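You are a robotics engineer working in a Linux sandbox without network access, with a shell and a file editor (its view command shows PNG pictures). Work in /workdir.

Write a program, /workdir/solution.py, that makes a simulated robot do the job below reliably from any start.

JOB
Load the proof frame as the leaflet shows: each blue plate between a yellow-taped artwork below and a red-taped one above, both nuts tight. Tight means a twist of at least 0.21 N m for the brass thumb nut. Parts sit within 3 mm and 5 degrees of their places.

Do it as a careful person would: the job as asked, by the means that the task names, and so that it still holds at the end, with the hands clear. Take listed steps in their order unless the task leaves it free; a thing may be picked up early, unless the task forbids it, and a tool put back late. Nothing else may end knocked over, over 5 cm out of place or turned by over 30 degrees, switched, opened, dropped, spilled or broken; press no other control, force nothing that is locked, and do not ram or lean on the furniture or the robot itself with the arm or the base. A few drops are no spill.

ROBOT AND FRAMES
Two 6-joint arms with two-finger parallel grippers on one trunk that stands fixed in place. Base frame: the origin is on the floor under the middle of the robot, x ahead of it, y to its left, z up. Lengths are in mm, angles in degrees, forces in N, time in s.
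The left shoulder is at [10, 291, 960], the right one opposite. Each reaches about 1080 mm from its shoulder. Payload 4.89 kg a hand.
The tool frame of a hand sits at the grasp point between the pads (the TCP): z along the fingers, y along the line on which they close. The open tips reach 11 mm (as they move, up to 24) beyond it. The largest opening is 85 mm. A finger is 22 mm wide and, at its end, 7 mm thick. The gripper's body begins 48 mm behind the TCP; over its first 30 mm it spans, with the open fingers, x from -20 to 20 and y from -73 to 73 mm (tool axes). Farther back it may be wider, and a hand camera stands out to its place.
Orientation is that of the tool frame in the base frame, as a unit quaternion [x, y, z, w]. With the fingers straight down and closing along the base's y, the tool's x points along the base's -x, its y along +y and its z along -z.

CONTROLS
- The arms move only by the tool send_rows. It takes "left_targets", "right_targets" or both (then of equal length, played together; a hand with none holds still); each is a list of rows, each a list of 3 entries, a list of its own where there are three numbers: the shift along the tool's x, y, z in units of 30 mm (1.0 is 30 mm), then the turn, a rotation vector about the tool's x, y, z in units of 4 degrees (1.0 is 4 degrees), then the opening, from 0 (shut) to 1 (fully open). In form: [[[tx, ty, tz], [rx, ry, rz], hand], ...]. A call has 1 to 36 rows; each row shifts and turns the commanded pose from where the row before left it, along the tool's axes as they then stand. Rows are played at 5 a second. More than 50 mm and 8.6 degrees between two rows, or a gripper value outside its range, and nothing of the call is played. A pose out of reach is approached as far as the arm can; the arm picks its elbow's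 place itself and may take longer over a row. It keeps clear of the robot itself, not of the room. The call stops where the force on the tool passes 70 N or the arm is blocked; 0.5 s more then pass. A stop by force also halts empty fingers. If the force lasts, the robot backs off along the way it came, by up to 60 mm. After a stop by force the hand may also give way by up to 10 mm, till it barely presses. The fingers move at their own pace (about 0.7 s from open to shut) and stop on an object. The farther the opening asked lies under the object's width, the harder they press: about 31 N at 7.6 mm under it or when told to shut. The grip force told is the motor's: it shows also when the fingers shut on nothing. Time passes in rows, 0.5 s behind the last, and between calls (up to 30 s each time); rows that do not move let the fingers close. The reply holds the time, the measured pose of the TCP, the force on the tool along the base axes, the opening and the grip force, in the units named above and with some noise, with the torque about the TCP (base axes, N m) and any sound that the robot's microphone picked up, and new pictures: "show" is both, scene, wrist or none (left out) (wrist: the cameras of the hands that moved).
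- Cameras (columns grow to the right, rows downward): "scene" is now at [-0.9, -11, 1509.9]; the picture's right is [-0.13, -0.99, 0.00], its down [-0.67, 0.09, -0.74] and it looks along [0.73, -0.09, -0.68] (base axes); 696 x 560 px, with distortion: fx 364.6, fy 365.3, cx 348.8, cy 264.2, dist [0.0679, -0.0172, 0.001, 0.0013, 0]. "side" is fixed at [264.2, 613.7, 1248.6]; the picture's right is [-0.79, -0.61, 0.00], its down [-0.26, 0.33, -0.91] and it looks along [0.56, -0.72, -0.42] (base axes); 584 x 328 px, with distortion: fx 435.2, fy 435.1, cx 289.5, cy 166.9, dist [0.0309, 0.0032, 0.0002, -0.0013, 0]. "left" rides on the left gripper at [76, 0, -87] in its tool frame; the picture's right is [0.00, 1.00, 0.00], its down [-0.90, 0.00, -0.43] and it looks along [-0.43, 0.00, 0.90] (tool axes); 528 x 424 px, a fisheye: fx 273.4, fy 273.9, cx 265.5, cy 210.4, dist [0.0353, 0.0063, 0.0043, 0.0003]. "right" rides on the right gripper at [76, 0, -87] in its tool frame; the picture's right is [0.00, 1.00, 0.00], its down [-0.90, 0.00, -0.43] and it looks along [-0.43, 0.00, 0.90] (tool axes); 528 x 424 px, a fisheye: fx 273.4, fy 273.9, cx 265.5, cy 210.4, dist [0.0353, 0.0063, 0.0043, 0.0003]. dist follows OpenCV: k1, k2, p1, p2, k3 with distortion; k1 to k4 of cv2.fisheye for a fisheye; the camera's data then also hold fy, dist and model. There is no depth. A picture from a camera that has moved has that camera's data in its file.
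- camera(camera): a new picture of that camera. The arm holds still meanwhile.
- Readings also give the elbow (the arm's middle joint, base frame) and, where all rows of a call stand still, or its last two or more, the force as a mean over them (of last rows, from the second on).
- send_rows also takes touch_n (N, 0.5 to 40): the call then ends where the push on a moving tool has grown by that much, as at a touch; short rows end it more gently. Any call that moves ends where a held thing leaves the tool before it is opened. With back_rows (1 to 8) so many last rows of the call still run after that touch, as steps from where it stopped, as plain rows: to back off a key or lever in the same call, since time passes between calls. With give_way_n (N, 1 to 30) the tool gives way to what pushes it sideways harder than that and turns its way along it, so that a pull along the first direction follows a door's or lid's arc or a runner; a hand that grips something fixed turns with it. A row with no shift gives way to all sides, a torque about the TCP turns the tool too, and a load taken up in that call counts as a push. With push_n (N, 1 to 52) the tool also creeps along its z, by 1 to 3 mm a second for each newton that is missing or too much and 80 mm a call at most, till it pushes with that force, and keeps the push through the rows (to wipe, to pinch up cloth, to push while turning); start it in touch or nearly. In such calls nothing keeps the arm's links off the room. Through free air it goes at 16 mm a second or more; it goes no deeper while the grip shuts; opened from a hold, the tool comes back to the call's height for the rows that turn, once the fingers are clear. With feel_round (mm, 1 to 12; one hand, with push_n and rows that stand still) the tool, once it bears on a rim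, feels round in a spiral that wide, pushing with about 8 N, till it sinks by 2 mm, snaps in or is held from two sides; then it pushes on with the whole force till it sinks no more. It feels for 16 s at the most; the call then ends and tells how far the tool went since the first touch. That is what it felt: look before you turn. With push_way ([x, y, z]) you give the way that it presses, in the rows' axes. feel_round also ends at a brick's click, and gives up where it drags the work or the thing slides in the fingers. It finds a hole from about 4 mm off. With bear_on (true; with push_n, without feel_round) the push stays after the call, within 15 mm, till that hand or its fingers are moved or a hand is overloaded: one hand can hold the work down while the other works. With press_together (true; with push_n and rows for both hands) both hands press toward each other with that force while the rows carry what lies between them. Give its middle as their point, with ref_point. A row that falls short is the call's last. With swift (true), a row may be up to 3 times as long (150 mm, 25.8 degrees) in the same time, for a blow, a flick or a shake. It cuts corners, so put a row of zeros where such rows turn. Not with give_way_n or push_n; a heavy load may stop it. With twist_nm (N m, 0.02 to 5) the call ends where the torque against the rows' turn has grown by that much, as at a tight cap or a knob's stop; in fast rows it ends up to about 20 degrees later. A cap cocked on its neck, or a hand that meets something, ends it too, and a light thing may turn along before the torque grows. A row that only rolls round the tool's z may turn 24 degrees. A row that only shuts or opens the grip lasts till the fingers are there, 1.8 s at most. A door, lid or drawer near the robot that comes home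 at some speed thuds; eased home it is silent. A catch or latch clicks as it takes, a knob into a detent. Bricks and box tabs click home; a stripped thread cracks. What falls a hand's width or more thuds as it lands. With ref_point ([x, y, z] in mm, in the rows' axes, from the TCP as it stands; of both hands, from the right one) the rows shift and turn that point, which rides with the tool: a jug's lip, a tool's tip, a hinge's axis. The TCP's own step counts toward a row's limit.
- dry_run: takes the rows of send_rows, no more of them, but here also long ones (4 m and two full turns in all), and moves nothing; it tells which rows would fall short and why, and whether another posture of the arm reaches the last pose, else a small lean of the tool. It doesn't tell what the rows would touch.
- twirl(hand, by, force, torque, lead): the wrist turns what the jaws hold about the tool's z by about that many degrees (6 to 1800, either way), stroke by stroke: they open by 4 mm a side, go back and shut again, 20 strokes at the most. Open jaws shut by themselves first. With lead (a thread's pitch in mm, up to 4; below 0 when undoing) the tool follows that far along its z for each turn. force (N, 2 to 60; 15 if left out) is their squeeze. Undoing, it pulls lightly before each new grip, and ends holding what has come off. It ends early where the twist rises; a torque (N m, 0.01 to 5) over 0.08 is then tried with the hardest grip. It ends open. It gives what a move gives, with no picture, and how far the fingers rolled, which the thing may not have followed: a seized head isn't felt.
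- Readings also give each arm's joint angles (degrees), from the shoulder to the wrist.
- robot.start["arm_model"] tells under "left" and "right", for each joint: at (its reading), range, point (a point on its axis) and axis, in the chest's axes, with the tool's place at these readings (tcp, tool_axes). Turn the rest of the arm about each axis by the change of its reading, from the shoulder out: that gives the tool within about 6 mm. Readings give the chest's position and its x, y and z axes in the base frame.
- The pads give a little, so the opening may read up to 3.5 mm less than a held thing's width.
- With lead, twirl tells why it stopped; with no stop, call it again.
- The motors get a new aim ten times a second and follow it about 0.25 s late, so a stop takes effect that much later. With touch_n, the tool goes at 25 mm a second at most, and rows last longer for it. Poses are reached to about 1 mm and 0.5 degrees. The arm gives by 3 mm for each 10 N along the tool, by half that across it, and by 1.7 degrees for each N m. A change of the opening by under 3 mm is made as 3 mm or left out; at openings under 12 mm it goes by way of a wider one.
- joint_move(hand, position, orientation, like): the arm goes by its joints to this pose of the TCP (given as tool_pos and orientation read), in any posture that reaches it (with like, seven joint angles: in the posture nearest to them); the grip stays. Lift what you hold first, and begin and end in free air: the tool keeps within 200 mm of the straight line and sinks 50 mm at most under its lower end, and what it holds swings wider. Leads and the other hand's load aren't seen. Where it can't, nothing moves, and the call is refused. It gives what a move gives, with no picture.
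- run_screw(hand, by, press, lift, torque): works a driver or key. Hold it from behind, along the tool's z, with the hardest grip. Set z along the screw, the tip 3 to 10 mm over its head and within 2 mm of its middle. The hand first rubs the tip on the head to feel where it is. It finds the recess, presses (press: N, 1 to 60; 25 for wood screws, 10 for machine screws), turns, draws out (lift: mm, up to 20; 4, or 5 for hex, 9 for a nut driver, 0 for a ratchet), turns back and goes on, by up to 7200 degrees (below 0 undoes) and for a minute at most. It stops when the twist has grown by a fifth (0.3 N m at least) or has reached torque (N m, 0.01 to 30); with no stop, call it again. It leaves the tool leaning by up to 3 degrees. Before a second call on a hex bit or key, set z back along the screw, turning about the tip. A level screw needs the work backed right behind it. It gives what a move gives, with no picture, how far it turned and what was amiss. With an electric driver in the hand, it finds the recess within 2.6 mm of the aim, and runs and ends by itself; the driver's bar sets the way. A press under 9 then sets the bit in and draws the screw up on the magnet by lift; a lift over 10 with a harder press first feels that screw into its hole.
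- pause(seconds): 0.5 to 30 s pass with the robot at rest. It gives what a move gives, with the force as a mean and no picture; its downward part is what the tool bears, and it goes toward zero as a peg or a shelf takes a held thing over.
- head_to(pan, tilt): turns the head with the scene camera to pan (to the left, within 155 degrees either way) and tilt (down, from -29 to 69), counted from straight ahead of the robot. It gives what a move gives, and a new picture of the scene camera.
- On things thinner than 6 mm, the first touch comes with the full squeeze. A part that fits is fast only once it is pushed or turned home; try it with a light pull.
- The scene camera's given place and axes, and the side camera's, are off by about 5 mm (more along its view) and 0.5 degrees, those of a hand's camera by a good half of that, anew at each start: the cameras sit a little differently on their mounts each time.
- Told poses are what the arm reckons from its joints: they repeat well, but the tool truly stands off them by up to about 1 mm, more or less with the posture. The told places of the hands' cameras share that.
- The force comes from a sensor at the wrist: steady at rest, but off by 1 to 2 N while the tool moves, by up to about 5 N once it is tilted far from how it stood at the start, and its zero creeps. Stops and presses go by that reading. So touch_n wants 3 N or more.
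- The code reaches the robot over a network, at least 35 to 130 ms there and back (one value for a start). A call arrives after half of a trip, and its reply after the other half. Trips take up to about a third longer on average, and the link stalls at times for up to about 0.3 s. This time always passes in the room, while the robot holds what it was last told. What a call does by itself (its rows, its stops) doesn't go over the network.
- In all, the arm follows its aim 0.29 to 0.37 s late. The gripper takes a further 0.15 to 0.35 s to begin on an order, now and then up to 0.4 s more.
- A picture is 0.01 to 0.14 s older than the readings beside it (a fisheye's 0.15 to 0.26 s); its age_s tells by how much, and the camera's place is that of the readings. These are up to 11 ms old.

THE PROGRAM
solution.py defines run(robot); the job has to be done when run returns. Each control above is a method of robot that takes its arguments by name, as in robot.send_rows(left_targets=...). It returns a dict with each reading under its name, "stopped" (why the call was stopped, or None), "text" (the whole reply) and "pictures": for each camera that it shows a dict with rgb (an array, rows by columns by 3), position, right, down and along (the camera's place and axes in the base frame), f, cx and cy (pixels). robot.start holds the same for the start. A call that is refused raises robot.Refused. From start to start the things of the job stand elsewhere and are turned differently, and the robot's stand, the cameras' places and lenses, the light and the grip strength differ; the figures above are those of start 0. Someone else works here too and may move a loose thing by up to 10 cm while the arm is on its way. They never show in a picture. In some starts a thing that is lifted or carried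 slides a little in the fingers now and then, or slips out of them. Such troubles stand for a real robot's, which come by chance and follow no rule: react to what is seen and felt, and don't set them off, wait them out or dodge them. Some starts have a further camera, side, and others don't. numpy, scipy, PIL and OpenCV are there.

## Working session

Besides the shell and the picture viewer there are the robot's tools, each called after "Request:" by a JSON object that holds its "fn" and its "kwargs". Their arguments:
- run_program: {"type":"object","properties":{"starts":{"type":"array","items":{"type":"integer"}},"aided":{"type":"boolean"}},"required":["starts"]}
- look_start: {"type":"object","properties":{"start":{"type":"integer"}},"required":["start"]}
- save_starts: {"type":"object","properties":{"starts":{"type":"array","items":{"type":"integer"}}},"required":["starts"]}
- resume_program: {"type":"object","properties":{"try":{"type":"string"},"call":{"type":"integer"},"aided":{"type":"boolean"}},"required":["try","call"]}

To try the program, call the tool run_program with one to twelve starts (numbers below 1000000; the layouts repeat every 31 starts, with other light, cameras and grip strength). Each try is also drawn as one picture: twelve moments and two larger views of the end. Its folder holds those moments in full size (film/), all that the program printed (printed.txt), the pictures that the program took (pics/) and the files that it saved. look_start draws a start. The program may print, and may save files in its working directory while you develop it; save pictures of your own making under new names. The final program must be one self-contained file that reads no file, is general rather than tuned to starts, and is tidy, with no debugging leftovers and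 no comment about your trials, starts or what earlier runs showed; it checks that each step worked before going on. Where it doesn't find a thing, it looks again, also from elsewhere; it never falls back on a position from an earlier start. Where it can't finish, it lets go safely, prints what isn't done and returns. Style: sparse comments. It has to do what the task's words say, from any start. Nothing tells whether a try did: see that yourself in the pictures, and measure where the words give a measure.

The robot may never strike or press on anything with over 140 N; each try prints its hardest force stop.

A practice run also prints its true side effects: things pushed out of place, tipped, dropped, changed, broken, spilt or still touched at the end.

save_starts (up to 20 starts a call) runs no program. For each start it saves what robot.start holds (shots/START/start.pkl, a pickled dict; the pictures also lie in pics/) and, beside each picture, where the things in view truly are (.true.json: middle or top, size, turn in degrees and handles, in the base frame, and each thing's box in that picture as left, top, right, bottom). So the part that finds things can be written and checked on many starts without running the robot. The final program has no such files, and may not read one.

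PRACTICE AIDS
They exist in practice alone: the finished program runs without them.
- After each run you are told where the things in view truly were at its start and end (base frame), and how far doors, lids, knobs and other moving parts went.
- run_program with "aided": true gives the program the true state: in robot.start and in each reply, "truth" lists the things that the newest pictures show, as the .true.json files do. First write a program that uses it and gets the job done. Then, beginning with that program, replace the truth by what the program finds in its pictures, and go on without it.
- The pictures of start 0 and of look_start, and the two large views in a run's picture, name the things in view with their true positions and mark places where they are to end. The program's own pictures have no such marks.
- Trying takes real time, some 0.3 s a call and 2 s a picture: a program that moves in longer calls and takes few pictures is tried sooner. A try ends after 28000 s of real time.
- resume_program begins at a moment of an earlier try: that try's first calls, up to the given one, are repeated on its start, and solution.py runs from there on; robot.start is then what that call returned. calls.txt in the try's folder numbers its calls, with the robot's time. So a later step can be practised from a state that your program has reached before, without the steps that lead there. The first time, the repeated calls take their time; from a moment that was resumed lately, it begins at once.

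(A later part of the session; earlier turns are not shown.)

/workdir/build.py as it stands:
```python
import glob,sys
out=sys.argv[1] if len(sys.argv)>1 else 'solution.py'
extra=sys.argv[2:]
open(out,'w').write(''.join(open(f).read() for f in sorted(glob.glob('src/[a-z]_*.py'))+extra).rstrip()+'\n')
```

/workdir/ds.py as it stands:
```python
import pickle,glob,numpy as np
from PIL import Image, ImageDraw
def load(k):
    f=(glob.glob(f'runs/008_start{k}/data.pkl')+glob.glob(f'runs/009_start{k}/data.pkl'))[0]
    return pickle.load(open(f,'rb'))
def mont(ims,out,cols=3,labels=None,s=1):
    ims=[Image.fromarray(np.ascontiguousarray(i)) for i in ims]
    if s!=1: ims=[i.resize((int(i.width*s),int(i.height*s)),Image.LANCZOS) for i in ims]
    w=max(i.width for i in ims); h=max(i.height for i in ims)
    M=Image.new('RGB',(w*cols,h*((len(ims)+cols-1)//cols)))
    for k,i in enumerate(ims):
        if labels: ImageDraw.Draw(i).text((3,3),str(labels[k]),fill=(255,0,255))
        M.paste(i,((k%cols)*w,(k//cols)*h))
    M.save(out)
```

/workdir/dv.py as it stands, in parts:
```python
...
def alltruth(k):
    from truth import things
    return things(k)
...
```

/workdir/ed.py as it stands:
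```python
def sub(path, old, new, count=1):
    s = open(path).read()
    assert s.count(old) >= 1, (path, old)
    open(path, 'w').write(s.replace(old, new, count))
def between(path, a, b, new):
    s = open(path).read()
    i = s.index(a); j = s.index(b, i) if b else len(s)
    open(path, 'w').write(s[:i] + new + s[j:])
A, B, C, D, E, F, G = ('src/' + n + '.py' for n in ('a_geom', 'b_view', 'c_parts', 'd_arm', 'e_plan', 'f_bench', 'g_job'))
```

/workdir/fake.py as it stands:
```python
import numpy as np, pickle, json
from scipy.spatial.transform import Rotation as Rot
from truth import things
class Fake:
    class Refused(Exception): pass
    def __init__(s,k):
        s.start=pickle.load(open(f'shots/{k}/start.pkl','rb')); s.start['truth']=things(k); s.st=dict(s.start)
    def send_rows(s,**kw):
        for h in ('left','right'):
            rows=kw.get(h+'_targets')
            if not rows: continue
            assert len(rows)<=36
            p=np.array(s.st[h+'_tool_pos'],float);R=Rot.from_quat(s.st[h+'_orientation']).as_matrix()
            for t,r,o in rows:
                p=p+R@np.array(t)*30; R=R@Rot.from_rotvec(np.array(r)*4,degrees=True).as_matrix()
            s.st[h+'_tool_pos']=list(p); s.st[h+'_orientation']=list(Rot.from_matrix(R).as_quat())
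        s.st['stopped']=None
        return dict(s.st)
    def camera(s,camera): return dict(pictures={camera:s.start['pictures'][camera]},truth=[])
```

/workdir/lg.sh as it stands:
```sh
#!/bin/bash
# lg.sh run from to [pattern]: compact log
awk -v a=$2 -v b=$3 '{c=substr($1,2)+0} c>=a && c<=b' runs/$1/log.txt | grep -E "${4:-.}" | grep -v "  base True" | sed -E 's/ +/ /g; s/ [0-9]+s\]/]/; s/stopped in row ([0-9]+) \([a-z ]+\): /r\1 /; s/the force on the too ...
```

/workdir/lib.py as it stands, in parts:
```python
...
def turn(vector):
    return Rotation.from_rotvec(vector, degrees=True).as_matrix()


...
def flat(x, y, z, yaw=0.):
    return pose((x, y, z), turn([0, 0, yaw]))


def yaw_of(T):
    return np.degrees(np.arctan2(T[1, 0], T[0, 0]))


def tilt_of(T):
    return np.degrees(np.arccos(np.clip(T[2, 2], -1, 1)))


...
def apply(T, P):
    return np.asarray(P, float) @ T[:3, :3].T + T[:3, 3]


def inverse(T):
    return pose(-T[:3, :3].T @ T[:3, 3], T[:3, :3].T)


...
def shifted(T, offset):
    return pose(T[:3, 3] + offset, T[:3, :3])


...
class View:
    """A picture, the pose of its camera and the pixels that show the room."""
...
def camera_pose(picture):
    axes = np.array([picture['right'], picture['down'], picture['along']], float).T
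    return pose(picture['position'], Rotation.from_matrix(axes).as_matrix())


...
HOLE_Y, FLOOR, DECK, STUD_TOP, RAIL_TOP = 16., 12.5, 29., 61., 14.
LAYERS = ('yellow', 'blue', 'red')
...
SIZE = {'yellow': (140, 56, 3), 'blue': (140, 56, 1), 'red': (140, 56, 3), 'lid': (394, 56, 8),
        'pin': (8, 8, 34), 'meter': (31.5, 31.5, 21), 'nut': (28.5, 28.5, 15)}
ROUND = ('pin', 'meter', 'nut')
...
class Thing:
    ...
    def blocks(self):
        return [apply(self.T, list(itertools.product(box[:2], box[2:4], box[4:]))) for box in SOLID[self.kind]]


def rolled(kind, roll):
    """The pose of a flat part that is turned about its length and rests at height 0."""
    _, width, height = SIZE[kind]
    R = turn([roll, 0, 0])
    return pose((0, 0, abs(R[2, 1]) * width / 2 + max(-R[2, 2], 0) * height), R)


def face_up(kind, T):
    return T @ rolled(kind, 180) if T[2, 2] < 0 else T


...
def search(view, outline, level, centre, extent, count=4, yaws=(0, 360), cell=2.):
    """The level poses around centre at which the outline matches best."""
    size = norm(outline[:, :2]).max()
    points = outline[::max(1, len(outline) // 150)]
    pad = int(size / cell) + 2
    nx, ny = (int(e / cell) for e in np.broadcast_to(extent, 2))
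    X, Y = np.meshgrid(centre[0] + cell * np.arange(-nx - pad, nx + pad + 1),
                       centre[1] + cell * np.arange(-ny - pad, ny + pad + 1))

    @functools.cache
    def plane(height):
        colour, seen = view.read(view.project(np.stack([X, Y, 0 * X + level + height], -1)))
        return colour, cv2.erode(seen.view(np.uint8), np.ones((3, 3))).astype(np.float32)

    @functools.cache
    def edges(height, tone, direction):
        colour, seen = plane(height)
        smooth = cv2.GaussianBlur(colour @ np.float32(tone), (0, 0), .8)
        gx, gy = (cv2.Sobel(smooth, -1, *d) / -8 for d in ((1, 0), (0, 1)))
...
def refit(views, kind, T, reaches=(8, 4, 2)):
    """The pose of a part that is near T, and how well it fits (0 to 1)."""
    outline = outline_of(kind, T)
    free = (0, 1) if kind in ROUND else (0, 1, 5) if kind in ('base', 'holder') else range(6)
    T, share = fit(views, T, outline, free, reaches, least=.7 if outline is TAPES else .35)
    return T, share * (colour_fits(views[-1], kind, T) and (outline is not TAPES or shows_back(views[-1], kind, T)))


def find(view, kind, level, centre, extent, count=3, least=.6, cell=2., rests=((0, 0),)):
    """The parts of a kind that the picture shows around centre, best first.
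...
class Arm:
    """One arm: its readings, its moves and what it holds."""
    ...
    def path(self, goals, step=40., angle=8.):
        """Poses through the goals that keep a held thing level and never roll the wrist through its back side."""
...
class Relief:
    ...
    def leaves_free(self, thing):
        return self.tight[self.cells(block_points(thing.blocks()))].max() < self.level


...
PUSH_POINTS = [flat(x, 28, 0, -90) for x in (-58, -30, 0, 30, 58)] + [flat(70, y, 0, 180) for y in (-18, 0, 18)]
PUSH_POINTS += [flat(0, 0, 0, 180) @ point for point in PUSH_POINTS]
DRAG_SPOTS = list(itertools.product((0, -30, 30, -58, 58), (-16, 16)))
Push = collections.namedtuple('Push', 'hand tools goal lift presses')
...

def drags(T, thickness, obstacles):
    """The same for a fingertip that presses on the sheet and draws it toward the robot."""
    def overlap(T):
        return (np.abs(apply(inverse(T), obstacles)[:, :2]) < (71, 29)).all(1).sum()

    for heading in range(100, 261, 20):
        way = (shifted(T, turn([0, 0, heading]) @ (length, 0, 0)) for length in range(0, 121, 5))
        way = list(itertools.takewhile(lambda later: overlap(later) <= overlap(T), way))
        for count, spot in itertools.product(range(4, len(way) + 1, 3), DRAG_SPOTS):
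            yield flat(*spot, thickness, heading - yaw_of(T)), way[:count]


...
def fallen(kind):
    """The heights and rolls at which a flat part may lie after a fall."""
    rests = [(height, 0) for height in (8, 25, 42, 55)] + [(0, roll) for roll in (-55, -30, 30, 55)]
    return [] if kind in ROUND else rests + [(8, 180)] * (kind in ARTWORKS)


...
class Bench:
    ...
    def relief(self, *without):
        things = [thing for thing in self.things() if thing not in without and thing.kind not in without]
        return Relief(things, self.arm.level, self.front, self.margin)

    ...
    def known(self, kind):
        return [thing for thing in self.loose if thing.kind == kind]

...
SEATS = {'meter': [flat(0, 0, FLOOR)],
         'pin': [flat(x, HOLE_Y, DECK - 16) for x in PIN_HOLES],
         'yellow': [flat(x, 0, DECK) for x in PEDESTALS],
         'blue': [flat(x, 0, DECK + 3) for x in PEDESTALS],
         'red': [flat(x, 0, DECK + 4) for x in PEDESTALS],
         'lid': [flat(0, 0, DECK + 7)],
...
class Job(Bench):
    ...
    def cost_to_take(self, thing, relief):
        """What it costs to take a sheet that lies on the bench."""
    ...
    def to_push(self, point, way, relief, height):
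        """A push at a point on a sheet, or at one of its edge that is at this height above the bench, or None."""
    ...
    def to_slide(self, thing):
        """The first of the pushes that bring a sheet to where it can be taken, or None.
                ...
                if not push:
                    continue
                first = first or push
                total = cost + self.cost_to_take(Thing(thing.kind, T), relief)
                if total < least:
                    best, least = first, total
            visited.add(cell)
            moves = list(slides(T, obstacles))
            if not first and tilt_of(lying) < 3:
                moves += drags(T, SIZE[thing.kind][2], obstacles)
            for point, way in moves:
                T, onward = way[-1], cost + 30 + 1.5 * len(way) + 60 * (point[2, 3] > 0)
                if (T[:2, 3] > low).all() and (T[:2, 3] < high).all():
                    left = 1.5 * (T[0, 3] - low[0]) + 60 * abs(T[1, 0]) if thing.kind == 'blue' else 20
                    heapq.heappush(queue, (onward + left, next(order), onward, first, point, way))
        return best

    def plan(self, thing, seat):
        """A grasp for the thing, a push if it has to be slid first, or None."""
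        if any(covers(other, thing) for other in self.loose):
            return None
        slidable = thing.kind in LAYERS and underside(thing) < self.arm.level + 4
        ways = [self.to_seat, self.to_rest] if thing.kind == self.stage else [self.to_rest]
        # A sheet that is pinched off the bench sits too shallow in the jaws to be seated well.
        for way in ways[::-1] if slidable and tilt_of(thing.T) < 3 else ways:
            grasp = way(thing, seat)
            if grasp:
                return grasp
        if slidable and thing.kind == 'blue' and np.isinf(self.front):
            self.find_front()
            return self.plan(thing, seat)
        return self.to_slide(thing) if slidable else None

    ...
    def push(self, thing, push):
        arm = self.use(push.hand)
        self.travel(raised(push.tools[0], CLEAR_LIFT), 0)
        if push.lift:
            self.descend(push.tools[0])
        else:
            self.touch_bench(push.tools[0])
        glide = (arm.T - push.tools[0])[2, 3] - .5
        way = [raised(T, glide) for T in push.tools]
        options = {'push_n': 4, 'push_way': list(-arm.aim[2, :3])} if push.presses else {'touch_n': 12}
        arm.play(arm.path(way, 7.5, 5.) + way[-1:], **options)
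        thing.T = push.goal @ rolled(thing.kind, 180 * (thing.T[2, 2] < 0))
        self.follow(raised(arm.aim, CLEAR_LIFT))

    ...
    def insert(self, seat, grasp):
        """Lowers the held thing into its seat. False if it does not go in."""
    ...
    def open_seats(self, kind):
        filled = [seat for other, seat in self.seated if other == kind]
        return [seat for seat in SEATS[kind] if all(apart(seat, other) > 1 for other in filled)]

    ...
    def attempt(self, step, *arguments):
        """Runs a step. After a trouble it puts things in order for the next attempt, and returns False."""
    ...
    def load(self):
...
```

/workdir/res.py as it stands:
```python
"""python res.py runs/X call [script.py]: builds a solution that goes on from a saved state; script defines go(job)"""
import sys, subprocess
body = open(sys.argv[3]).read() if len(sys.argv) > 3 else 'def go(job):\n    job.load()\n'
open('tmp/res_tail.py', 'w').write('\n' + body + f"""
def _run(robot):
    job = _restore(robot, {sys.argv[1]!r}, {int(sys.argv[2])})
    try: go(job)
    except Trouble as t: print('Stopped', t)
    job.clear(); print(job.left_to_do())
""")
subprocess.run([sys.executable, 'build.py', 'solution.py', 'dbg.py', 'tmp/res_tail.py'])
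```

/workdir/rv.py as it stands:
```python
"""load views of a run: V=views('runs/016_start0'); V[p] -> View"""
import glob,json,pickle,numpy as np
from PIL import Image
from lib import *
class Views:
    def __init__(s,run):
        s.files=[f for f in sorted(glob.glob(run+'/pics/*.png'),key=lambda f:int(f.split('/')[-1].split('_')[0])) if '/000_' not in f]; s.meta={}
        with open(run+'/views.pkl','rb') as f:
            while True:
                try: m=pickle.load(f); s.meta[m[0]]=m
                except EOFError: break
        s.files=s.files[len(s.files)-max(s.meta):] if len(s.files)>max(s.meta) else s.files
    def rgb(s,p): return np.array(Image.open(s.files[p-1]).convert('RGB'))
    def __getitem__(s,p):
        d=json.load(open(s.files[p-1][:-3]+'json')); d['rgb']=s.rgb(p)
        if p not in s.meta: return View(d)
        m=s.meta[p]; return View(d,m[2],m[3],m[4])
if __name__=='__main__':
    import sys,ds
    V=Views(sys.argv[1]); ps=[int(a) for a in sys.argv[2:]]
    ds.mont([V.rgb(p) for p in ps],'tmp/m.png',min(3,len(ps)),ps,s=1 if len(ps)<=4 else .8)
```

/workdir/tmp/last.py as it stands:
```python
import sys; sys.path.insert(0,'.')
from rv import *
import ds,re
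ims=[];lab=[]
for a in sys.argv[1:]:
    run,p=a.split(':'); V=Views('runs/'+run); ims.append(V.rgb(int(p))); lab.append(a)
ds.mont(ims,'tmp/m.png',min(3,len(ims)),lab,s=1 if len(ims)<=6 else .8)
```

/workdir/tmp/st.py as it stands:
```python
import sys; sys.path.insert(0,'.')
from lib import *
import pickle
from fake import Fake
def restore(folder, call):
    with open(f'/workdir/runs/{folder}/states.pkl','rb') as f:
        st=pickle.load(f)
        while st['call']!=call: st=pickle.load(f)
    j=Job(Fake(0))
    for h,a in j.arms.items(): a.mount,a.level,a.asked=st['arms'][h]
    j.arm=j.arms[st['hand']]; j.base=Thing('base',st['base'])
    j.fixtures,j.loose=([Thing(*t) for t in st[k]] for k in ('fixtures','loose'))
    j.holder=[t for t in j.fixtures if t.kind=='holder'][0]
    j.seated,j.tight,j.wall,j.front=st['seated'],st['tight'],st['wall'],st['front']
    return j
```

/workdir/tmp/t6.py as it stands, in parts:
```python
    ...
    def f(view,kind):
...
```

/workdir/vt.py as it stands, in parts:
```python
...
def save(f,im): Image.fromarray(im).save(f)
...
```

```bash
cd /workdir; W=200 ./lg.sh 072_start29 125 450 "== bring|plan (yel|red)|PUSH|NO PLAN|TROUBLE|took|SET" | awk '{k=$0; sub(/^\[[^]]*\] /,"",k); if(k!=p)print; p=k}' | head -70
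```

```text
[128 p39] == bring pin
[137 p41] took pin op 8 hold [ 0.1 0 43.1]
[145 p43] == bring yellow
[145 p43] plan yellow [ 959.4 -496.9 749.7] y-79.2 t13.8 -> right c75 [ 959.7 -485.2 766.6] y102 l[ 3.8 21.1] o70 hold[-12.2 -1.4 16.5] goal [ 823 -284.3 768.6] y87.2 t0 end [ 823.8 -296.6 785.1] y-94
[153 p46] plan yellow [ 959.1 -496.2 749.6] y-79.1 t14.9 -> right c119 [ 954.9 -462.9 767.7] y-53 l[ 4.3 14.3] o79 hold[-33.2 -0.7 16.9] goal [ 823 -284.3 768.6] y87.2 t0 end [ 822 -317.5 785.5] y86 l
[159 p46] TROUBLE the grip missed the yellow-taped artwork
[165 p48] == bring yellow
[165 p48] plan yellow [ 964.8 -498.9 746.8] y-46.3 t7 -> right c93 [ 992.2 -527.8 761.8] y134 l[-27.6 28.9] o70 hold[38.6 1.6 18 ] goal [ 823.6 -284.4 768.6] y87.3 t0 end [ 823.8 -245.8 786.6] y-91 l[
[168 p49] plan yellow [ 964.8 -498.4 748 ] y-46.3 t7.6 -> right c100 [ 941.9 -473.6 765.6] y108 l[-8.8 13.9] o80 hold[-35 0.4 14.7] goal [ 823.6 -284.4 768.6] y87.3 t0 end [ 821.5 -319.4 783.3] y-92 l
[173 p49] TROUBLE the grip missed the yellow-taped artwork
[179 p51] == bring yellow
[179 p51] PUSH yellow [ 963.7 -505.9 746.7] y-90.1 t16.7 -> right [ 963.5 -573.6 763.7] y90 l[ 0.1 48 ] goal [ 963.8 -480.9 739.6] y-90.1 t0.0
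[185 p54] PUSH yellow [ 963.3 -505.5 747.5] y-90.1 t17.2 -> right [ 977.6 -576.2 763.7] y110 l[-16.3 45.1] goal [ 967.7 -454.1 739.6] y-77.6 t0.0
[194 p55] plan yellow [ 974.2 -449.6 738.9] y-84.3 t0.2 -> right c78 [ 969.1 -397.8 760.4] y96 l[-0.6 6 ] o70 hold[-52 0 21.7] goal [ 909.8 -486.3 753.6] y-90.2 t0 end [ 909.9 -434.3 775.3] y90 l[0 5.
[203 p56] took yellow op 56 hold [-52.4 -0.1 21 ]
[213 p58] == bring yellow
[213 p58] plan yellow [699.3 206.2 752.8] y-102.6 t0.6 -> right c29 [696 191.5 766.2] y77 l[0 0] o70 hold[14.9 0.1 13.5] goal [833.1 -94.7 768.6] y87.2 t0 end [833.7 -79.7 782.1] y-93 l[-0.5 -0.2]
[216 p59] plan yellow [698.4 205.7 753.4] y-102.7 t0.1 -> right c28 [695.1 191 767.1] y77 l[0 0] o70 hold[15 0 13.8] goal [833.1 -94.7 768.6] y87.2 t0 end [833.8 -79.7 782.4] y-93 l[0 -0.1]
[224 p60] took yellow op 56 hold [14.6 -0.1 13.4]
[234 p62] == bring blue
[245 p64] took blue op 56 hold [ 2.5 0.5 16.3]
[254 p66] == bring blue
[266 p68] took blue op 56 hold [ 2.3 -0.3 16 ]
[275 p70] == bring red
[275 p70] PUSH red [986.8 176.2 739.9] y-106.7 t0.3 -> left [1022.5 165.5 766.2] y-17 l[-21.1 6.3] goal [977.1 178.9 740.1] y-97.4 t0.0
[277 p71] PUSH red [987.3 176.5 739.8] y-106.9 t0.1 -> left [979.5 94.5 766.2] y-67 l[-11.8 27.6] goal [992.7 237.7 740.1] y-81.4 t0.0
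[291 p74] PUSH red [989 214.3 740.3] y-97.9 t0.2 -> left [996.2 129 766.2] y-58 l[-11.7 18.6] goal [987.9 262.7 740.1] y-77.8 t0.0
[301 p75] PUSH red [984.8 252.2 740.2] y-89 t0.2 -> left [1021.1 310.9 766.2] y1 l[-22 -0.4] goal [974.3 251 740.1] y-74.8 t0.0
[304 p75] TROUBLE something is in the way of the fingers
[310 p77] == bring red
[310 p77] PUSH red [984.6 252.4 739.8] y-88.9 t0.5 -> left [1023.1 310.7 766.2] y-19 l[-20.8 7.1] goal [974 251.1 740.1] y-74.7 t0.0
[312 p78] PUSH red [984.6 252.3 740.2] y-88.9 t0.4 -> left [1023.1 310.6 766.2] y-19 l[-20.8 7.1] goal [974 251.1 740.1] y-74.8 t0.0
[315 p78] TROUBLE something is in the way of the fingers
[321 p80] == bring red
[321 p80] PUSH red [984.6 251.9 739.8] y-89.1 t0.6 -> left [1023.2 311 766.2] y21 l[-20.6 -7.8] goal [974 250.7 740.1] y-74.9 t0.0
[323 p81] PUSH red [984.9 252 740.2] y-89 t0.4 -> left [1023.4 311.2 766.2] y21 l[-20.5 -7.9] goal [974.3 250.8 740.1] y-74.8 t0.0
[332 p82] plan red [971.7 249.3 740 ] y-77.1 t0.4 -> left c40 [968.3 264.3 760.6] y103 l[-0.9 3.9] o70 hold[-15.3 -0.1 20.6] goal [909.4 184.4 754.1] y-90 t0 end [909.3 199.7 774.7] y90 l[-0.4 3.9]
[338 p82] TROUBLE the grip missed the red-taped artwork
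[344 p84] == bring red
[344 p84] plan red [991.7 251 739.6] y-79.5 t0.6 -> left c60 [991.9 250 762.6] y100 l[-4.5 24.6] o70 hold[ 1.1 -0.2 23 ] goal [909.4 184.4 754.1] y-90 t0 end [909.3 183.3 777.1] y90 l[-0.4 24.6]
[347 p85] plan red [991.4 252 740.5] y-79.3 t0.4 -> left c55 [991.4 251.7 762.7] y101 l[-4.6 24.6] o70 hold[ 0.2 0.1 22.2] goal [909.4 184.4 754.1] y-90 t0 end [909.5 184.2 776.3] y90 l[ 0.2 25.3]
[357 p86] took red op 56 hold [ 0.2 0.3 22.7]
[357 p86] SET ASIDE
[361 p86] == bring red
[361 p86] plan red [909.4 184.4 754.1] y-90 t0 -> left c24 [909.4 181.8 772.3] y-90 l[0 -9] o70 hold[ 2.7 0 18.3] goal [831.8 -93.9 773.1] y87.4 t0 end [831.9 -91.2 791.3] y87 l[0.4 9 ]
[365 p87] plan red [909.3 183.5 754 ] y-89.9 t0.1 -> left c33 [909.3 181.3 769.2] y-90 l[ 0 -9] o70 hold[ 2.2 0 15.2] goal [831.8 -93.9 773.1] y87.4 t0 end [831.9 -91.7 788.3] y87 l[0.3 9 ]
[373 p88] took red op 56 hold [ 1.8 -0.2 15.2]
[383 p90] == bring red
[383 p90] plan red [ 804.9 -485.5 752.5] y-90.1 t1.5 -> right c47 [ 804.9 -481.5 767.9] y90 l[ 0 16] o70 hold[-3.9 0.4 15.3] goal [ 823.8 -283.3 773.1] y87.5 t0 end [ 823.2 -287.1 788.4] y-92 l[ -2.1 
[387 p91] plan red [ 805.3 -485.8 753.4] y-90.2 t1.1 -> right c40 [ 805.3 -481.8 769 ] y90 l[ 0 16] o70 hold[-4.2 0.2 15.6] goal [ 823.8 -283.3 772.6] y87.5 t0 end [ 823.4 -287.5 788.2] y-92 l[ -1.5 -
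[395 p92] took red op 56 hold [-4.7 0.2 15.9]
[405 p94] == bring lid
[416 p97] took lid op 56 hold [ 1.9 0 16.8]
[426 p99] == bring nut
[437 p101] took nut op 28.8 hold [-0.5 0 27.6]
[445 p103] == bring nut
```

Request:
{"fn": "save_starts", "kwargs": {"starts": [16,17,18,19,20,21,22,23,24,25,26,27,28,29,30]}}

```text
shots/16: start.pkl, pics/000_scene.true.json, pics/000_right.true.json, pics/000_left.true.json, pics/000_side.true.json
shots/17: start.pkl, pics/000_scene.true.json, pics/000_right.true.json, pics/000_left.true.json, pics/000_side.true.json
shots/18: start.pkl, pics/000_scene.true.json, pics/000_right.true.json, pics/000_left.true.json, pics/000_side.true.json
shots/19: start.pkl, pics/000_scene.true.json, pics/000_right.true.json, pics/000_left.true.json, pics/000_side.true.json
shots/20: start.pkl, pics/000_scene.true.json, pics/000_right.true.json, pics/000_left.true.json, pics/000_side.true.json
shots/21: start.pkl, pics/000_scene.true.json, pics/000_right.true.json, pics/000_left.true.json, pics/000_side.true.json
shots/22: start.pkl, pics/000_scene.true.json, pics/000_right.true.json, pics/000_left.true.json, pics/000_side.true.json
shots/23: start.pkl, pics/000_scene.true.json, pics/000_right.true.json, pics/000_left.true.json, pics/000_side.true.json
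shots/24: start.pkl, pics/000_scene.true.json, pics/000_right.true.json, pics/000_left.true.json, pics/000_side.true.json
shots/25: start.pkl, pics/000_scene.true.json, pics/000_right.true.json, pics/000_left.true.json, pics/000_side.true.json
shots/26: start.pkl, pics/000_scene.true.json, pics/000_right.true.json, pics/000_left.true.json, pics/000_side.true.json
shots/27: start.pkl, pics/000_scene.true.json, pics/000_right.true.json, pics/000_left.true.json, pics/000_side.true.json
shots/28: start.pkl, pics/000_scene.true.json, pics/000_right.true.json, pics/000_left.true.json, pics/000_side.true.json
shots/29: start.pkl, pics/000_scene.true.json, pics/000_right.true.json, pics/000_left.true.json, pics/000_side.true.json
shots/30: start.pkl, pics/000_scene.true.json, pics/000_right.true.json, pics/000_left.true.json, pics/000_side.true.json
```

```bash
cd /workdir; python build.py lib.py; cat dv.py | head -30; python - <<'E'
import sys; sys.path.insert(0,'.')
from t_plan import *
for k in range(31):
    try: tr=alltruth(k)
    except Exception as e: print(k,e); continue
    lid=[t for t in tr if 'lid' in t['name']][0]['centre']
    o=[]
    for t in tr:
        if any(w in t['name'] for w in ('artwork','plate')):
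            c=t['centre']
            if abs(c[2]-754.7)>1.2 or t.get('tilt',0)>2: o.append(f"{t['name'][:3]}({c[0]-lid[0]:.0f},{c[1]-lid[1]:.0f},{c[2]:.0f} y{t['yaw']:.0f} t{t.get('tilt',0):.0f})")
    print(k,lid[:2],len(tr),' '.join(o))
E
```

```text
import subprocess,importlib,sys,numpy as np,cv2,pickle,glob
subprocess.run([sys.executable,'build.py','lib.py'])
from lib import *
import lib,ds
np.set_printoptions(precision=2,suppress=True,linewidth=200)
def toolpose(r,h): return pose(r[h+'_tool_pos'],Rotation.from_quat(r[h+'_orientation']).as_matrix())
def truth(d):
    T=d['truth']; return T['things'] if isinstance(T,dict) else T
def alltruth(k):
    from truth import things
    return things(k)
def mounts(D):
    M={}
    for h in HANDS:
        d=[d for d in D if d['hand']==h][0]; M[h]=inverse(toolpose(d['read'],h))@camera_pose(d['pic'])
    return M
def mkview(d,M):
    h=d['hand']
    if h is None: return View(d['pic'])
    return View(d['pic'],toolpose(d['read'],h),M[h],d['read'][h+'_opening'])
def img(v,gain=170): return np.clip(v.rgb*gain,0,255).astype(np.uint8)
def draw(v,items,s=2,mask=True,crop=None):
    im=img(v)
    if mask:
        e=v.mask^ndimage.binary_erosion(v.mask); im[e]=(0,255,0)
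    im=cv2.resize(im,None,fx=s,fy=s,interpolation=cv2.INTER_CUBIC)
    for T,o in items:
        for u in v.project(apply(T,o[:,:3])):
            q=((u+.5)*s-.5)
            if np.abs(q).max()<5000: cv2.circle(im,(int(round(q[0])),int(round(q[1]))),1,(255,0,255),-1)
0 [940.0, -150.0] 15 
1 [940.0, -150.0] 15 
2 [940.0, -100.0] 15 
3 [940.0, -100.0] 15 red(-116,-278,753 y-87 t10) red(79,321,741 y-125 t0) yel(-245,276,753 y-86 t9)
4 [940.0, -150.0] 15 red(65,299,741 y-105 t0)
5 [940.0, -200.0] 15 
6 [990.0, -200.0] 15 sma(-145,275,752 y-95 t9)
7 [940.0, -150.0] 15 red(19,352,751 y-91 t19)
8 [940.0, -150.0] 15 red(77,313,741 y-95 t0)
9 [990.0, -100.0] 15 
10 [940.0, -150.0] 15 
11 [940.0, -250.0] 15 red(51,309,741 y-92 t0) yel(36,-313,741 y-90 t0)
12 [940.0, -150.0] 15 
13 [940.0, -150.0] 15 
14 [940.0, -200.0] 15 
15 [940.0, -250.0] 15 red(61,351,741 y-93 t0) yel(83,-317,741 y-72 t0)
16 [940.0, -150.0] 15 red(12,359,753 y-87 t21)
17 [940.0, -150.0] 15 yel(47,-341,741 y-105 t0)
18 [940.0, -150.0] 15 red(63,335,741 y-72 t0) yel(14,-357,753 y-101 t16)
19 [940.0, -200.0] 15 red(33,346,751 y-68 t10) yel(11,-350,753 y-83 t19)
20 [940.0, -150.0] 15 red(71,339,741 y-96 t0) yel(15,-343,752 y-85 t18)
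21 [940.0, -250.0] 15 sma(-151,277,752 y-97 t9)
22 [940.0, -150.0] 15 red(65,341,741 y-120 t0) yel(17,-353,752 y-95 t17)
23 [990.0, -100.0] 15 red(61,315,741 y-98 t0)
24 [940.0, -200.0] 15 
25 [940.0, -150.0] 15 yel(-278,300,754 y-88 t25) yel(16,-346,752 y-79 t15)
26 [940.0, -150.0] 15 yel(-278,353,754 y-91 t25)
27 [940.0, -150.0] 15 red(48,298,741 y-101 t0)
28 [940.0, -200.0] 15 yel(75,-306,741 y-94 t0)
29 [940.0, -150.0] 15 red(47,327,741 y-107 t0) yel(19,-346,752 y-79 t15)
30 [940.0, -150.0] 16 yel(64,-305,741 y-85 t0)
```

```bash
cd /workdir; cp -r src old/src_v10; cat ed.py; cat > tmp/t20.py <<'E'
import sys; sys.path.insert(0,'.'); sys.path.insert(0,'tmp')
from st import *
import json,time
from PIL import Image
np.set_printoptions(precision=1,suppress=True)
j=restore('071_start20',141); j.stage='yellow'
th=min(j.known('yellow'),key=lambda t:t.T[1,3])
def view(n):
    d=json.load(open(f'runs/070_start20/pics/{n}_right.json')); d['rgb']=np.array(Image.open(f'runs/070_start20/pics/{n}_right.png').convert('RGB'))
    from fake import Fake
    m0=Arm(Fake(0),'right').mount
    return View(d,camera_pose(d)@inverse(m0),j.arms['right'].mount,85)
V=[view(n) for n in (175,177,179)]
st=[T for v in V for T,_ in find(v,'yellow',j.arm.level,(975,-438),30,2,.5,rests=fallen('yellow'))]
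T,s=max((refit(V,'yellow',T) for T in st),key=lambda f:f[1]); print(T,s,tilt_of(T),Thing('yellow',T).blocks()[0][::2]); np.save('tmp/T20.npy',T)
th.T=T; j.wanted=th
seat=min(j.open_seats('yellow'),key=lambda s:(j.base.T@s)[1,3])
for m in (2,0):
    j.margin=m; t0=time.time(); print(j.plan(th,seat),time.time()-t0)
rel=j.relief(th); lying=T; F=flat(*T[:2,3],j.arm.level,yaw_of(T))
for p in PUSH_POINTS:
    print(p[:2,3],(F@p)[:2,3],round((lying@p)[2,3]-j.arm.level,1),bool(j.to_push(p,[F],rel,(lying@p)[2,3]-j.arm.level)))
E
python tmp/t20.py
```

```text
def sub(path, old, new, count=1):
    s = open(path).read()
    assert s.count(old) >= 1, (path, old)
    open(path, 'w').write(s.replace(old, new, count))
def between(path, a, b, new):
    s = open(path).read()
    i = s.index(a); j = s.index(b, i) if b else len(s)
    open(path, 'w').write(s[:i] + new + s[j:])
A, B, C, D, E, F, G = ('src/' + n + '.py' for n in ('a_geom', 'b_view', 'c_parts', 'd_arm', 'e_plan', 'f_bench', 'g_job'))
[[  -0.3    0.9    0.2  974.7]
 [  -1.    -0.3   -0.1 -437.7]
 [   0.    -0.2    1.   748.7]
 [   0.     0.     0.     1. ]] 0.8154761904761905 14.079580313702383 [[ 966.9 -363.   754.9]
 [1019.3 -377.4  741.3]
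 [ 930.1 -498.1  756.1]
 [ 982.5 -512.5  742.5]]
None 1.8907992839813232
None 1.530097484588623
[-58.  28.] [1017.  -389.1] 1.0 True
[-30.  28.] [1009.6 -416.2] 1.2 True
[ 0. 28.] [1001.7 -445.1] 1.5 True
[30. 28.] [ 993.8 -474. ] 1.7 True
[58. 28.] [ 986.5 -501. ] 2.0 True
[ 70. -18.] [ 938.9 -500.5] 13.2 False
[70.  0.] [ 956.3 -505.3] 8.9 True
[70. 18.] [ 973.7 -510. ] 4.5 True
[ 58. -28.] [ 932.4 -486.3] 15.6 False
[ 30. -28.] [ 939.8 -459.3] 15.3 False
[ -0. -28.] [ 947.7 -430.4] 15.1 False
[-30. -28.] [ 955.6 -401.4] 14.8 True
[-58. -28.] [ 963.  -374.4] 14.6 True
[-70.  18.] [1010.5 -374.9] 3.3 False
[-70.   0.] [ 993.1 -370.2] 7.7 False
[-70. -18.] [ 975.8 -365.5] 12.1 True
```

```bash
cd /workdir; cat > tmp/t20b.py <<'E'
import sys; sys.path.insert(0,'.'); sys.path.insert(0,'tmp')
from st import *
import lib,time
np.set_printoptions(precision=0,suppress=True)
j=restore('071_start20',141); j.stage='yellow'
th=min(j.known('yellow'),key=lambda t:t.T[1,3]); th.T=np.load('tmp/T20.npy'); j.wanted=th
print([(t.kind,t.T[:3,3]) for t in j.fixtures])
tp=j.to_push
def f(point,way,relief,h):
    r=tp(point,way,relief,h); print(point[:2,3],len(way),way[0][:2,3],'->',way[-1][:2,3],round(yaw_of(way[-1])),bool(r), r and j.cost_to_take(Thing('yellow',way[-1]),relief), relief.leaves_free(Thing('yellow',way[-1]))); return r
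j.to_push=f
print(j.to_slide(th))
E
python tmp/t20b.py | head -50
```

```text
[('holder', array([700., -40., 740.])), ('stand', array([ 941., -151.,  740.])), ('leaflet', array([ 989., -151.,  740.])), ('rack', array([ 805., -486.,  740.])), ('rack', array([804., 185., 740.]))]
[ 58. -28.] 3 [ 975. -438.] -> [ 980. -437.] -100 False None False
[ 30. -28.] 3 [ 975. -438.] -> [ 983. -438.] -101 False None False
[ -0. -28.] 3 [ 975. -438.] -> [ 984. -440.] -105 False None False
[-30. -28.] 3 [ 975. -438.] -> [ 982. -440.] -110 True inf False
[ 58. -28.] 6 [ 975. -438.] -> [ 987. -437.] -92 False None False
[ 30. -28.] 6 [ 975. -438.] -> [ 994. -439.] -94 False None False
[ -0. -28.] 6 [ 975. -438.] -> [ 999. -444.] -105 False None True
[-30. -28.] 6 [ 975. -438.] -> [ 992. -444.] -118 False None False
[-58. -28.] 6 [ 975. -438.] -> [ 987. -443.] -117 False None False
[ 58. -28.] 9 [ 975. -438.] -> [ 994. -439.] -84 False None False
[ 30. -28.] 9 [ 975. -438.] -> [1005. -439.] -86 False None False
[ -0. -28.] 9 [ 975. -438.] -> [1013. -448.] -105 False None True
[-30. -28.] 9 [ 975. -438.] -> [1001. -450.] -125 False None False
[-58. -28.] 9 [ 975. -438.] -> [ 994. -447.] -124 False None False
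[ 58. -28.] 12 [ 975. -438.] -> [1001. -441.] -76 False None False
[ 30. -28.] 12 [ 975. -438.] -> [1016. -440.] -79 False None False
[ -0. -28.] 12 [ 975. -438.] -> [1028. -452.] -105 False None True
[-30. -28.] 12 [ 975. -438.] -> [1010. -456.] -133 False None False
[-58. -28.] 12 [ 975. -438.] -> [1001. -451.] -130 False None False
[ 58. -28.] 15 [ 975. -438.] -> [1009. -442.] -69 False None False
[ 30. -28.] 15 [ 975. -438.] -> [1027. -441.] -70 False None False
[ -0. -28.] 15 [ 975. -438.] -> [1042. -456.] -105 False None True
[-30. -28.] 15 [ 975. -438.] -> [1018. -464.] -141 False None False
[-58. -28.] 15 [ 975. -438.] -> [1007. -457.] -137 False None False
[-58.  28.] 3 [ 982. -440.] -> [ 979. -436.] -104 True inf False
[ 58. -28.] 3 [ 982. -440.] -> [ 987. -439.] -105 False None False
[ 30. -28.] 3 [ 982. -440.] -> [ 990. -441.] -106 False None False
[ -0. -28.] 3 [ 982. -440.] -> [ 991. -443.] -110 False None False
[-30. -28.] 3 [ 982. -440.] -> [ 989. -443.] -115 False None False
[-58. -28.] 3 [ 982. -440.] -> [ 987. -442.] -115 False None False
[ 58. -28.] 6 [ 982. -440.] -> [ 994. -440.] -97 False None True
[ 30. -28.] 6 [ 982. -440.] -> [1001. -442.] -99 False None True
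[ -0. -28.] 6 [ 982. -440.] -> [1005. -448.] -110 False None True
[-30. -28.] 6 [ 982. -440.] -> [ 998. -448.] -123 False None False
[-58. -28.] 6 [ 982. -440.] -> [ 993. -446.] -122 False None False
[ 58. -28.] 9 [ 982. -440.] -> [1000. -440.] -88 False None True
[ 30. -28.] 9 [ 982. -440.] -> [1012. -444.] -91 False None True
[ -0. -28.] 9 [ 982. -440.] -> [1019. -454.] -110 False None True
[-30. -28.] 9 [ 982. -440.] -> [1007. -454.] -131 False None False
[-58. -28.] 9 [ 982. -440.] -> [1000. -450.] -129 False None False
[ 58. -28.] 12 [ 982. -440.] -> [1007. -440.] -80 False None False
[ 30. -28.] 12 [ 982. -440.] -> [1023. -443.] -84 False None True
[ -0. -28.] 12 [ 982. -440.] -> [1033. -459.] -110 False None True
[-30. -28.] 12 [ 982. -440.] -> [1015. -462.] -138 False None False
[-58. -28.] 12 [ 982. -440.] -> [1006. -455.] -136 False None False
[ 58. -28.] 15 [ 982. -440.] -> [1014. -441.] -72 False None False
[ 30. -28.] 15 [ 982. -440.] -> [1034. -442.] -76 False None False
[ -0. -28.] 15 [ 982. -440.] -> [1047. -464.] -110 False None True
[-30. -28.] 15 [ 982. -440.] -> [1022. -470.] -146 False None True
```

```bash
cd /workdir; grep -l "PUSH-DRAG" runs/*/log.txt | head -20; for f in $(grep -l "PUSH-DRAG" runs/*/log.txt | tail -4); do echo $f; grep -A3 "PUSH-DRAG" $f | sed -E 's/ +/ /g' | cut -c1-170 | head -14; done
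```

```text
runs/061_start104/log.txt
runs/061_start104/log.txt
[241 p2 0s] PUSH-DRAG red [1067.2 45.4 740.7] y-96.9 t0.2 -> left [1055.4 102.2 769.4] y-20 l[-35.7 13. ] goal [1029.7 110.4 740.9] y-96.9 t0.0
[243 p3 518s] refit red [1066.7 46.1 740.9] y-97.0 t0.1 d [-0.6 -0.6 0.2] [-0. 0.1 -0.1] 1.0
[243 p3 518s] PUSH-DRAG red [1066.7 46.1 740.9] y-97.0 t0.1 -> left [1055. 102.9 769.4] y-20 l[-35.7 13. ] goal [1029.2 111. 740.9] y-97.0 t0.0
[247 p3 540s] send_rows {'touch_n': 3} [1055.1, 103.4, 768.1] F [-0.6, -0.4, 1.7] op 0.0 stopped in row 9 (left hand): the force on the tool changed by as much as was ask
[252 p4 548s] refit red [1028.8 109.9 740.8] y-96.8 t0.1 d [ 1.2 -0.3 -0.1] [-0.1 -0.1 0.1] 1.0
[252 p4 548s] PUSH red [1028.8 109.9 740.8] y-96.8 t0.1 -> left [1065.5 163.9 766.4] y-7 l[-37.7 4.5] goal [1000.1 104.1 740.9] y-57.2 t0.0
```

```bash
cd /workdir; W=200 ./lg.sh 072_start29 300 357 "touch_n|refit red" | head -20; grep -h -B4 "grip missed" runs/06[3-6]*/log.txt | grep -E "plan|missed|touch_n" | sed -E 's/ +/ /g' | cut -c1-150 | head -40; python tmp/last.py 072_start29:75 072_start29:82 072_start29:85
```

```text
[301 p75] refit red [984.8 252.2 740.2] y-89 t0.2 d [ 9.6 -5.2 0.1] [ -0.2 -0.2 -11.2] 1.0
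[304 p75] {'touch_n': 5} [1021.3, 310.9, 781.1] F [-0.5, -0.2, 0.6] op 0 r7 touch
[310 p77] refit red [984.6 252.4 739.8] y-88.9 t0.5 d [-0.1 -0.3 -0.4] [-0.3 0.2 0.1] 1.0
[312 p78] refit red [984.6 252.3 740.2] y-88.9 t0.4 d [0 0 0.4] [ 0.1 -0.1 -0.1] 1.0
[315 p78] {'touch_n': 5} [1023.3, 310.2, 795.9] F [-1, 0, 0.9] op 0 r4 touch
[321 p80] refit red [984.6 251.9 739.8] y-89.1 t0.6 d [ 0.4 0 -0.4] [-0.2 -0.1 -0.2] 1.0
[323 p81] refit red [984.9 252 740.2] y-89 t0.4 d [-0.1 0.3 0.4] [0.2 0.1 0.1] 1.0
[327 p81] {'touch_n': 3} [1023.3, 310.9, 766.1] F [0.1, -0.9, 1.4] op 0 r8 touch
[332 p82] refit red [971.7 249.3 740 ] y-77.1 t0.4 d [ 0.7 -2.9 -0.1] [-0.4 -0.1 -2.3] 1.0
[336 p82] {'touch_n': 3} [968.7, 263.5, 756.8] F [-0.4, -0.9, 1.3] op 70 r8 touch
[347 p85] refit red [991.4 252 740.5] y-79.3 t0.4 d [-1 -0.1 0.8] [0.7 0.6 0.2] 1.0
[352 p85] {'touch_n': 3} [992.1, 250.6, 759.1] F [-2, -0.6, 2.7] op 70.5 r8 touch
[357 p86] refit red [991.8 252 770.1] y-79.4 t0.3 d [ 0 -0.2 -0.2] [ 0 -0.4 -0.3] 1.0
[357 p86] refit red [991.8 252 770.1] y-79.4 t0.3 d [ 0 -0.2 -0.2] [ 0 -0.4 -0.3] 1.0
[291 p75 574s] plan nut [ 708. -358. 739.6] y0.0 t0.0 -> right c0 [ 708. -358. 767.2] y0 l[-0. -0.] o46 hold[ 0. 0. 27.5] goal [ 804.5 -297.2 792.1] y
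[294 p76 578s] plan nut [ 707.3 -358. 739.6] y0.0 t0.0 -> right c0 [ 707.3 -358. 767.2] y0 l[-0. -0.] o46 hold[ 0. 0. 27.5] goal [ 804.5 -297.2 792.1]
[299 p76 588s] TROUBLE the grip missed the thumb nut
[278 p69 563s] plan nut [ 714.9 -267.2 740.2] y0.0 t0.0 -> right c0 [ 714.9 -267.2 767.7] y0 l[-0. -0.] o46 hold[ 0. 0. 27.5] goal [ 881.5 -250. 792.7
[281 p70 568s] plan nut [ 714.7 -267.3 740.2] y0.0 t0.0 -> right c0 [ 714.7 -267.3 767.7] y0 l[-0. -0.] o46 hold[ 0. 0. 27.5] goal [ 881.5 -250. 792.7
[286 p70 578s] TROUBLE the grip missed the thumb nut
[38 p18 78s] plan meter [ 696.8 -405.7 740.5] y0.0 t0.0 -> right c9 [ 696.8 -405.7 774.8] y0 l[-0. -0.] o48 hold[ 0. 0. 34.3] goal [ 819.1 -193.2 753.
[42 p19 89s] plan meter [ 696.1 -405.7 740.6] y0.0 t0.0 -> right c3 [ 696.1 -405.7 774.9] y0 l[-0. -0.] o48 hold[ 0. 0. 34.3] goal [ 819.1 -193.2 753.
[47 p19 99s] TROUBLE the grip missed the light meter
[186 p50 369s] plan blue [844.3 74.8 752.9] y-95.3 t9.6 -> right c34 [842.9 59.5 764.2] y-95 l[-0.2 -2. ] o70 hold[13.3 -0.2 13.7] goal [ 868.6 -134. 
[189 p51 379s] plan blue [845. 74.8 752.6] y-95.4 t8.9 -> right c30 [843.3 57.2 768.2] y-95 l[-0.8 -9. ] o70 hold[15. -0.2 18.2] goal [ 868.6 -134. 77
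[194 p51 391s] TROUBLE the grip missed the blue plate
[235 p61 487s] plan red [964.4 263.4 740.9] y-73.0 t0.4 -> left c31 [964.2 264. 761.1] y-73 l[-0.6 1.9] o70 hold[-0.6 -0.1 20.2] goal [910.2 184.5 754
[239 p61 499s] send_rows {'touch_n': 3} [964.2, 264.0, 757.2] F [-0.2, 0.5, 1.2] op 70.0 stopped in row 9 (left hand): the force on the tool changed b
[240 p61 504s] TROUBLE the grip missed the red-taped artwork
[294 p71 583s] plan nut [ 746.6 -102. 739.2] y0.0 t0.0 -> left c8 [ 746.6 -102. 766.7] y60 l[-0. -0.] o46 hold[-0. 0. 27.5] goal [881.2 115.6 791.7] y
[298 p72 593s] plan nut [ 747. -102. 741.2] y0.0 t0.0 -> left c2 [ 747. -102. 768.7] y-60 l[-0. -0.] o46 hold[-0. 0. 27.5] goal [881.2 115.6 793.7] y-
[303 p72 606s] TROUBLE the grip missed the thumb nut
```

View /workdir/tmp/m.png

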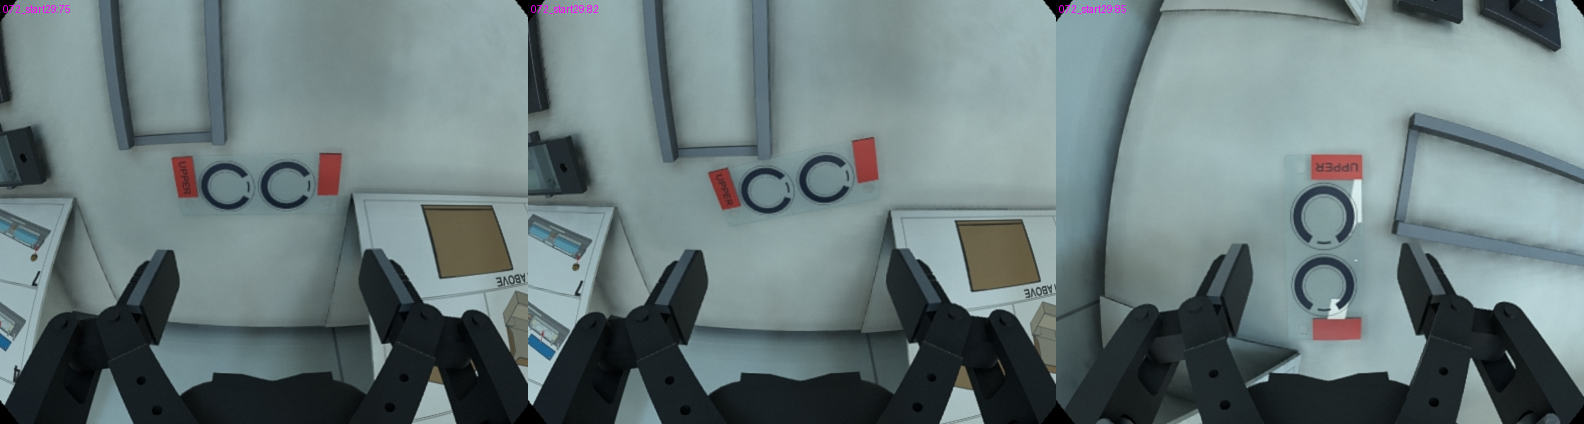

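```bash
cd /workdir; python - <<'E'
from ed import *
sub(E,"DRAG_SPOTS = list(itertools.product((0, -30, 30, -58, 58), (-16, 16)))","DRAG_SPOTS = list(itertools.product((0, -25, 25, -48, 48), (0, -16, 16)))\nRAIL_END = {'rack': 140., 'stand': 42.}")
between(E,"def drags(","@functools.cache\ndef pushers",'''def drags(T, spots, obstacles):
    """The same for a fingertip that presses on one of the spots and draws the sheet along."""
    def overlap(T):
        return (np.abs(apply(inverse(T), obstacles)[:, :2]) < (71, 29)).all(1).sum()

    for heading in range(0, 360, 20):
        way = (shifted(T, turn([0, 0, heading]) @ (length, 0, 0)) for length in range(0, 121, 5))
        way = list(itertools.takewhile(lambda later: overlap(later) <= overlap(T), way))
        for count, spot in itertools.product(range(4, len(way) + 1, 3), spots):
            yield flat(*spot, 180 - yaw_of(T)), way[:count]


''')
sub(G,'''            if not first and tilt_of(lying) < 3:
                moves += drags(T, SIZE[thing.kind][2], obstacles)
            for point, way in moves:
                T, onward = way[-1], cost + 30 + 1.5 * len(way) + 60 * (point[2, 3] > 0)
''','''            if not first and tilt_of(lying) < 25:
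                spots = apply(inverse(T) @ lying, [(*spot, SIZE[thing.kind][2]) for spot in DRAG_SPOTS])
                spots[:, 2] = np.maximum(spots[:, 2], SIZE[thing.kind][2])
                moves += drags(T, spots[spots[:, 2] < spots[0, 2] + 2], obstacles)
            for point, way in moves:
                # An artwork follows a drag more surely than a push.
                unsure = (point[2, 3] > 0) == (thing.kind == 'blue')
                T, onward = way[-1], cost + 30 + 1.5 * len(way) + 50 * unsure
''')
sub(G,'''    def plan(self, thing, seat):''','''    def to_rails(self, thing):
        """The drag that draws a flat part away from the far end of its rails, or None.

        The finger presses on the near edge, which levels a part that has tipped over that end."""
        T = flat(*thing.T[:2, 3], self.arm.level + RAIL_TOP, yaw_of(thing.T))
        if thing.kind in ROUND or abs(T[0, 0]) > .25 or not -6 < (face_up(thing.kind, thing.T) - T)[2, 3] < 3:
            return None
        for rails in self.fixtures:
            x, y = (T - rails.T)[:2, 3]
            if -40 < x - RAIL_END.get(rails.kind, np.inf) < 18 and abs(y) < 30:
                spot = apply(T, (-y / T[1, 0], 0, SIZE[thing.kind][2])) - (24, 0, 0)
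                way = [shifted(T, (-length, 0, 0)) for length in range(0, 29, 4)]
                return self.to_push(inverse(T) @ flat(*spot, 180), way, self.relief(thing), 0)
        return None

    def plan(self, thing, seat):''')
sub(G,'''        slidable = thing.kind in LAYERS and underside''','''        draw = self.to_rails(thing)
        if draw and abs(thing.T[0, 2]) > .15:
            return draw
        slidable = thing.kind in LAYERS and underside''')
sub(G,"        return self.to_slide(thing) if slidable else None","        return self.to_slide(thing) if slidable else draw")
sub(G,'''        thing.T = push.goal @ rolled(''','''        self.failed.append(push.tools[0])
        thing.T = push.goal @ rolled(''')
E
cat > tmp/go_one.py <<'E'
def go(job):
    job.stage = next(kind for kind in SEATS if job.open_seats(kind))
    job.last_seen = job.arm.T[:3, 3]
    n = len(job.seated)
    for _ in range(5):
        if len(job.seated) == n:
            job.attempt(job.bring, job.stage)
E
python res.py runs/072_start29 145 tmp/go_one.py; cp solution.py tmp/sol29.py; python build.py lib.py; python tmp/t20.py | sed -n 9,40p | cut -c1-120 | grep -v "^ \|^$" | head -8; for k in 7 16 18 19 20 22 25 29; do python t_plan.py $k | sed -E 's/.*yellow/'$k' yellow/; s/\| lid.*\|//' | cut -c1-330; done
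```

```text
7 yellow R R | blue R L | red PUSHl[[959. 202.] -91->[931. 202.] -91] L R  nut R R 27
16 yellow R R | blue R L | red PUSHl[[951. 209.] -87->[923. 209.] -87] L R  nut R R 26
18 yellow PUSHr[[ 954. -507.] -101->[ 926. -507.] -101] R R | blue R R | red R relayL65[y108 l-9,29 x-1 o70]->[910. 185.] L  nut R R 32
19 yellow PUSHr[[ 951. -550.] -83->[ 923. -550.] -83] R R | blue R R | red R L64[y112 l-15,37 x6 o70]  nut R R 38
20 yellow PUSHr[[ 955. -493.] -85->[ 927. -493.] -85] R R | blue R L | red PUSHl[[1011.  189.] -96->[1005.  250.] -70] relayL52[y110 l-8,24 x1 o70]->[910. 185.] L R  nut R R 39
22 yellow PUSHr[[ 957. -503.] -95->[ 929. -503.] -95] R R | blue R L | red PUSHl[[1005.  191.] -120->[1018.  265.] -120] relayL121[y-120 l-22,-39 x64 o63]->[910. 185.] L R  nut R R 68
25 yellow R PUSHr[[661. 150.] -88->[651.  91.] -88] relayR27[y-88 l-0,-0 x0 o70]->[700. 185.] R | blue R L | red L R  nut R R 36
29 yellow relayR47[y101 l-4,20 x-6 o70]->[ 910. -485.] R R | blue R L | red PUSHl[[987. 177.] -107->[992. 238.] -81] relayL65[y99 l-4,30 x-1 o63]->[910. 185.] L R  nut R R 64
```

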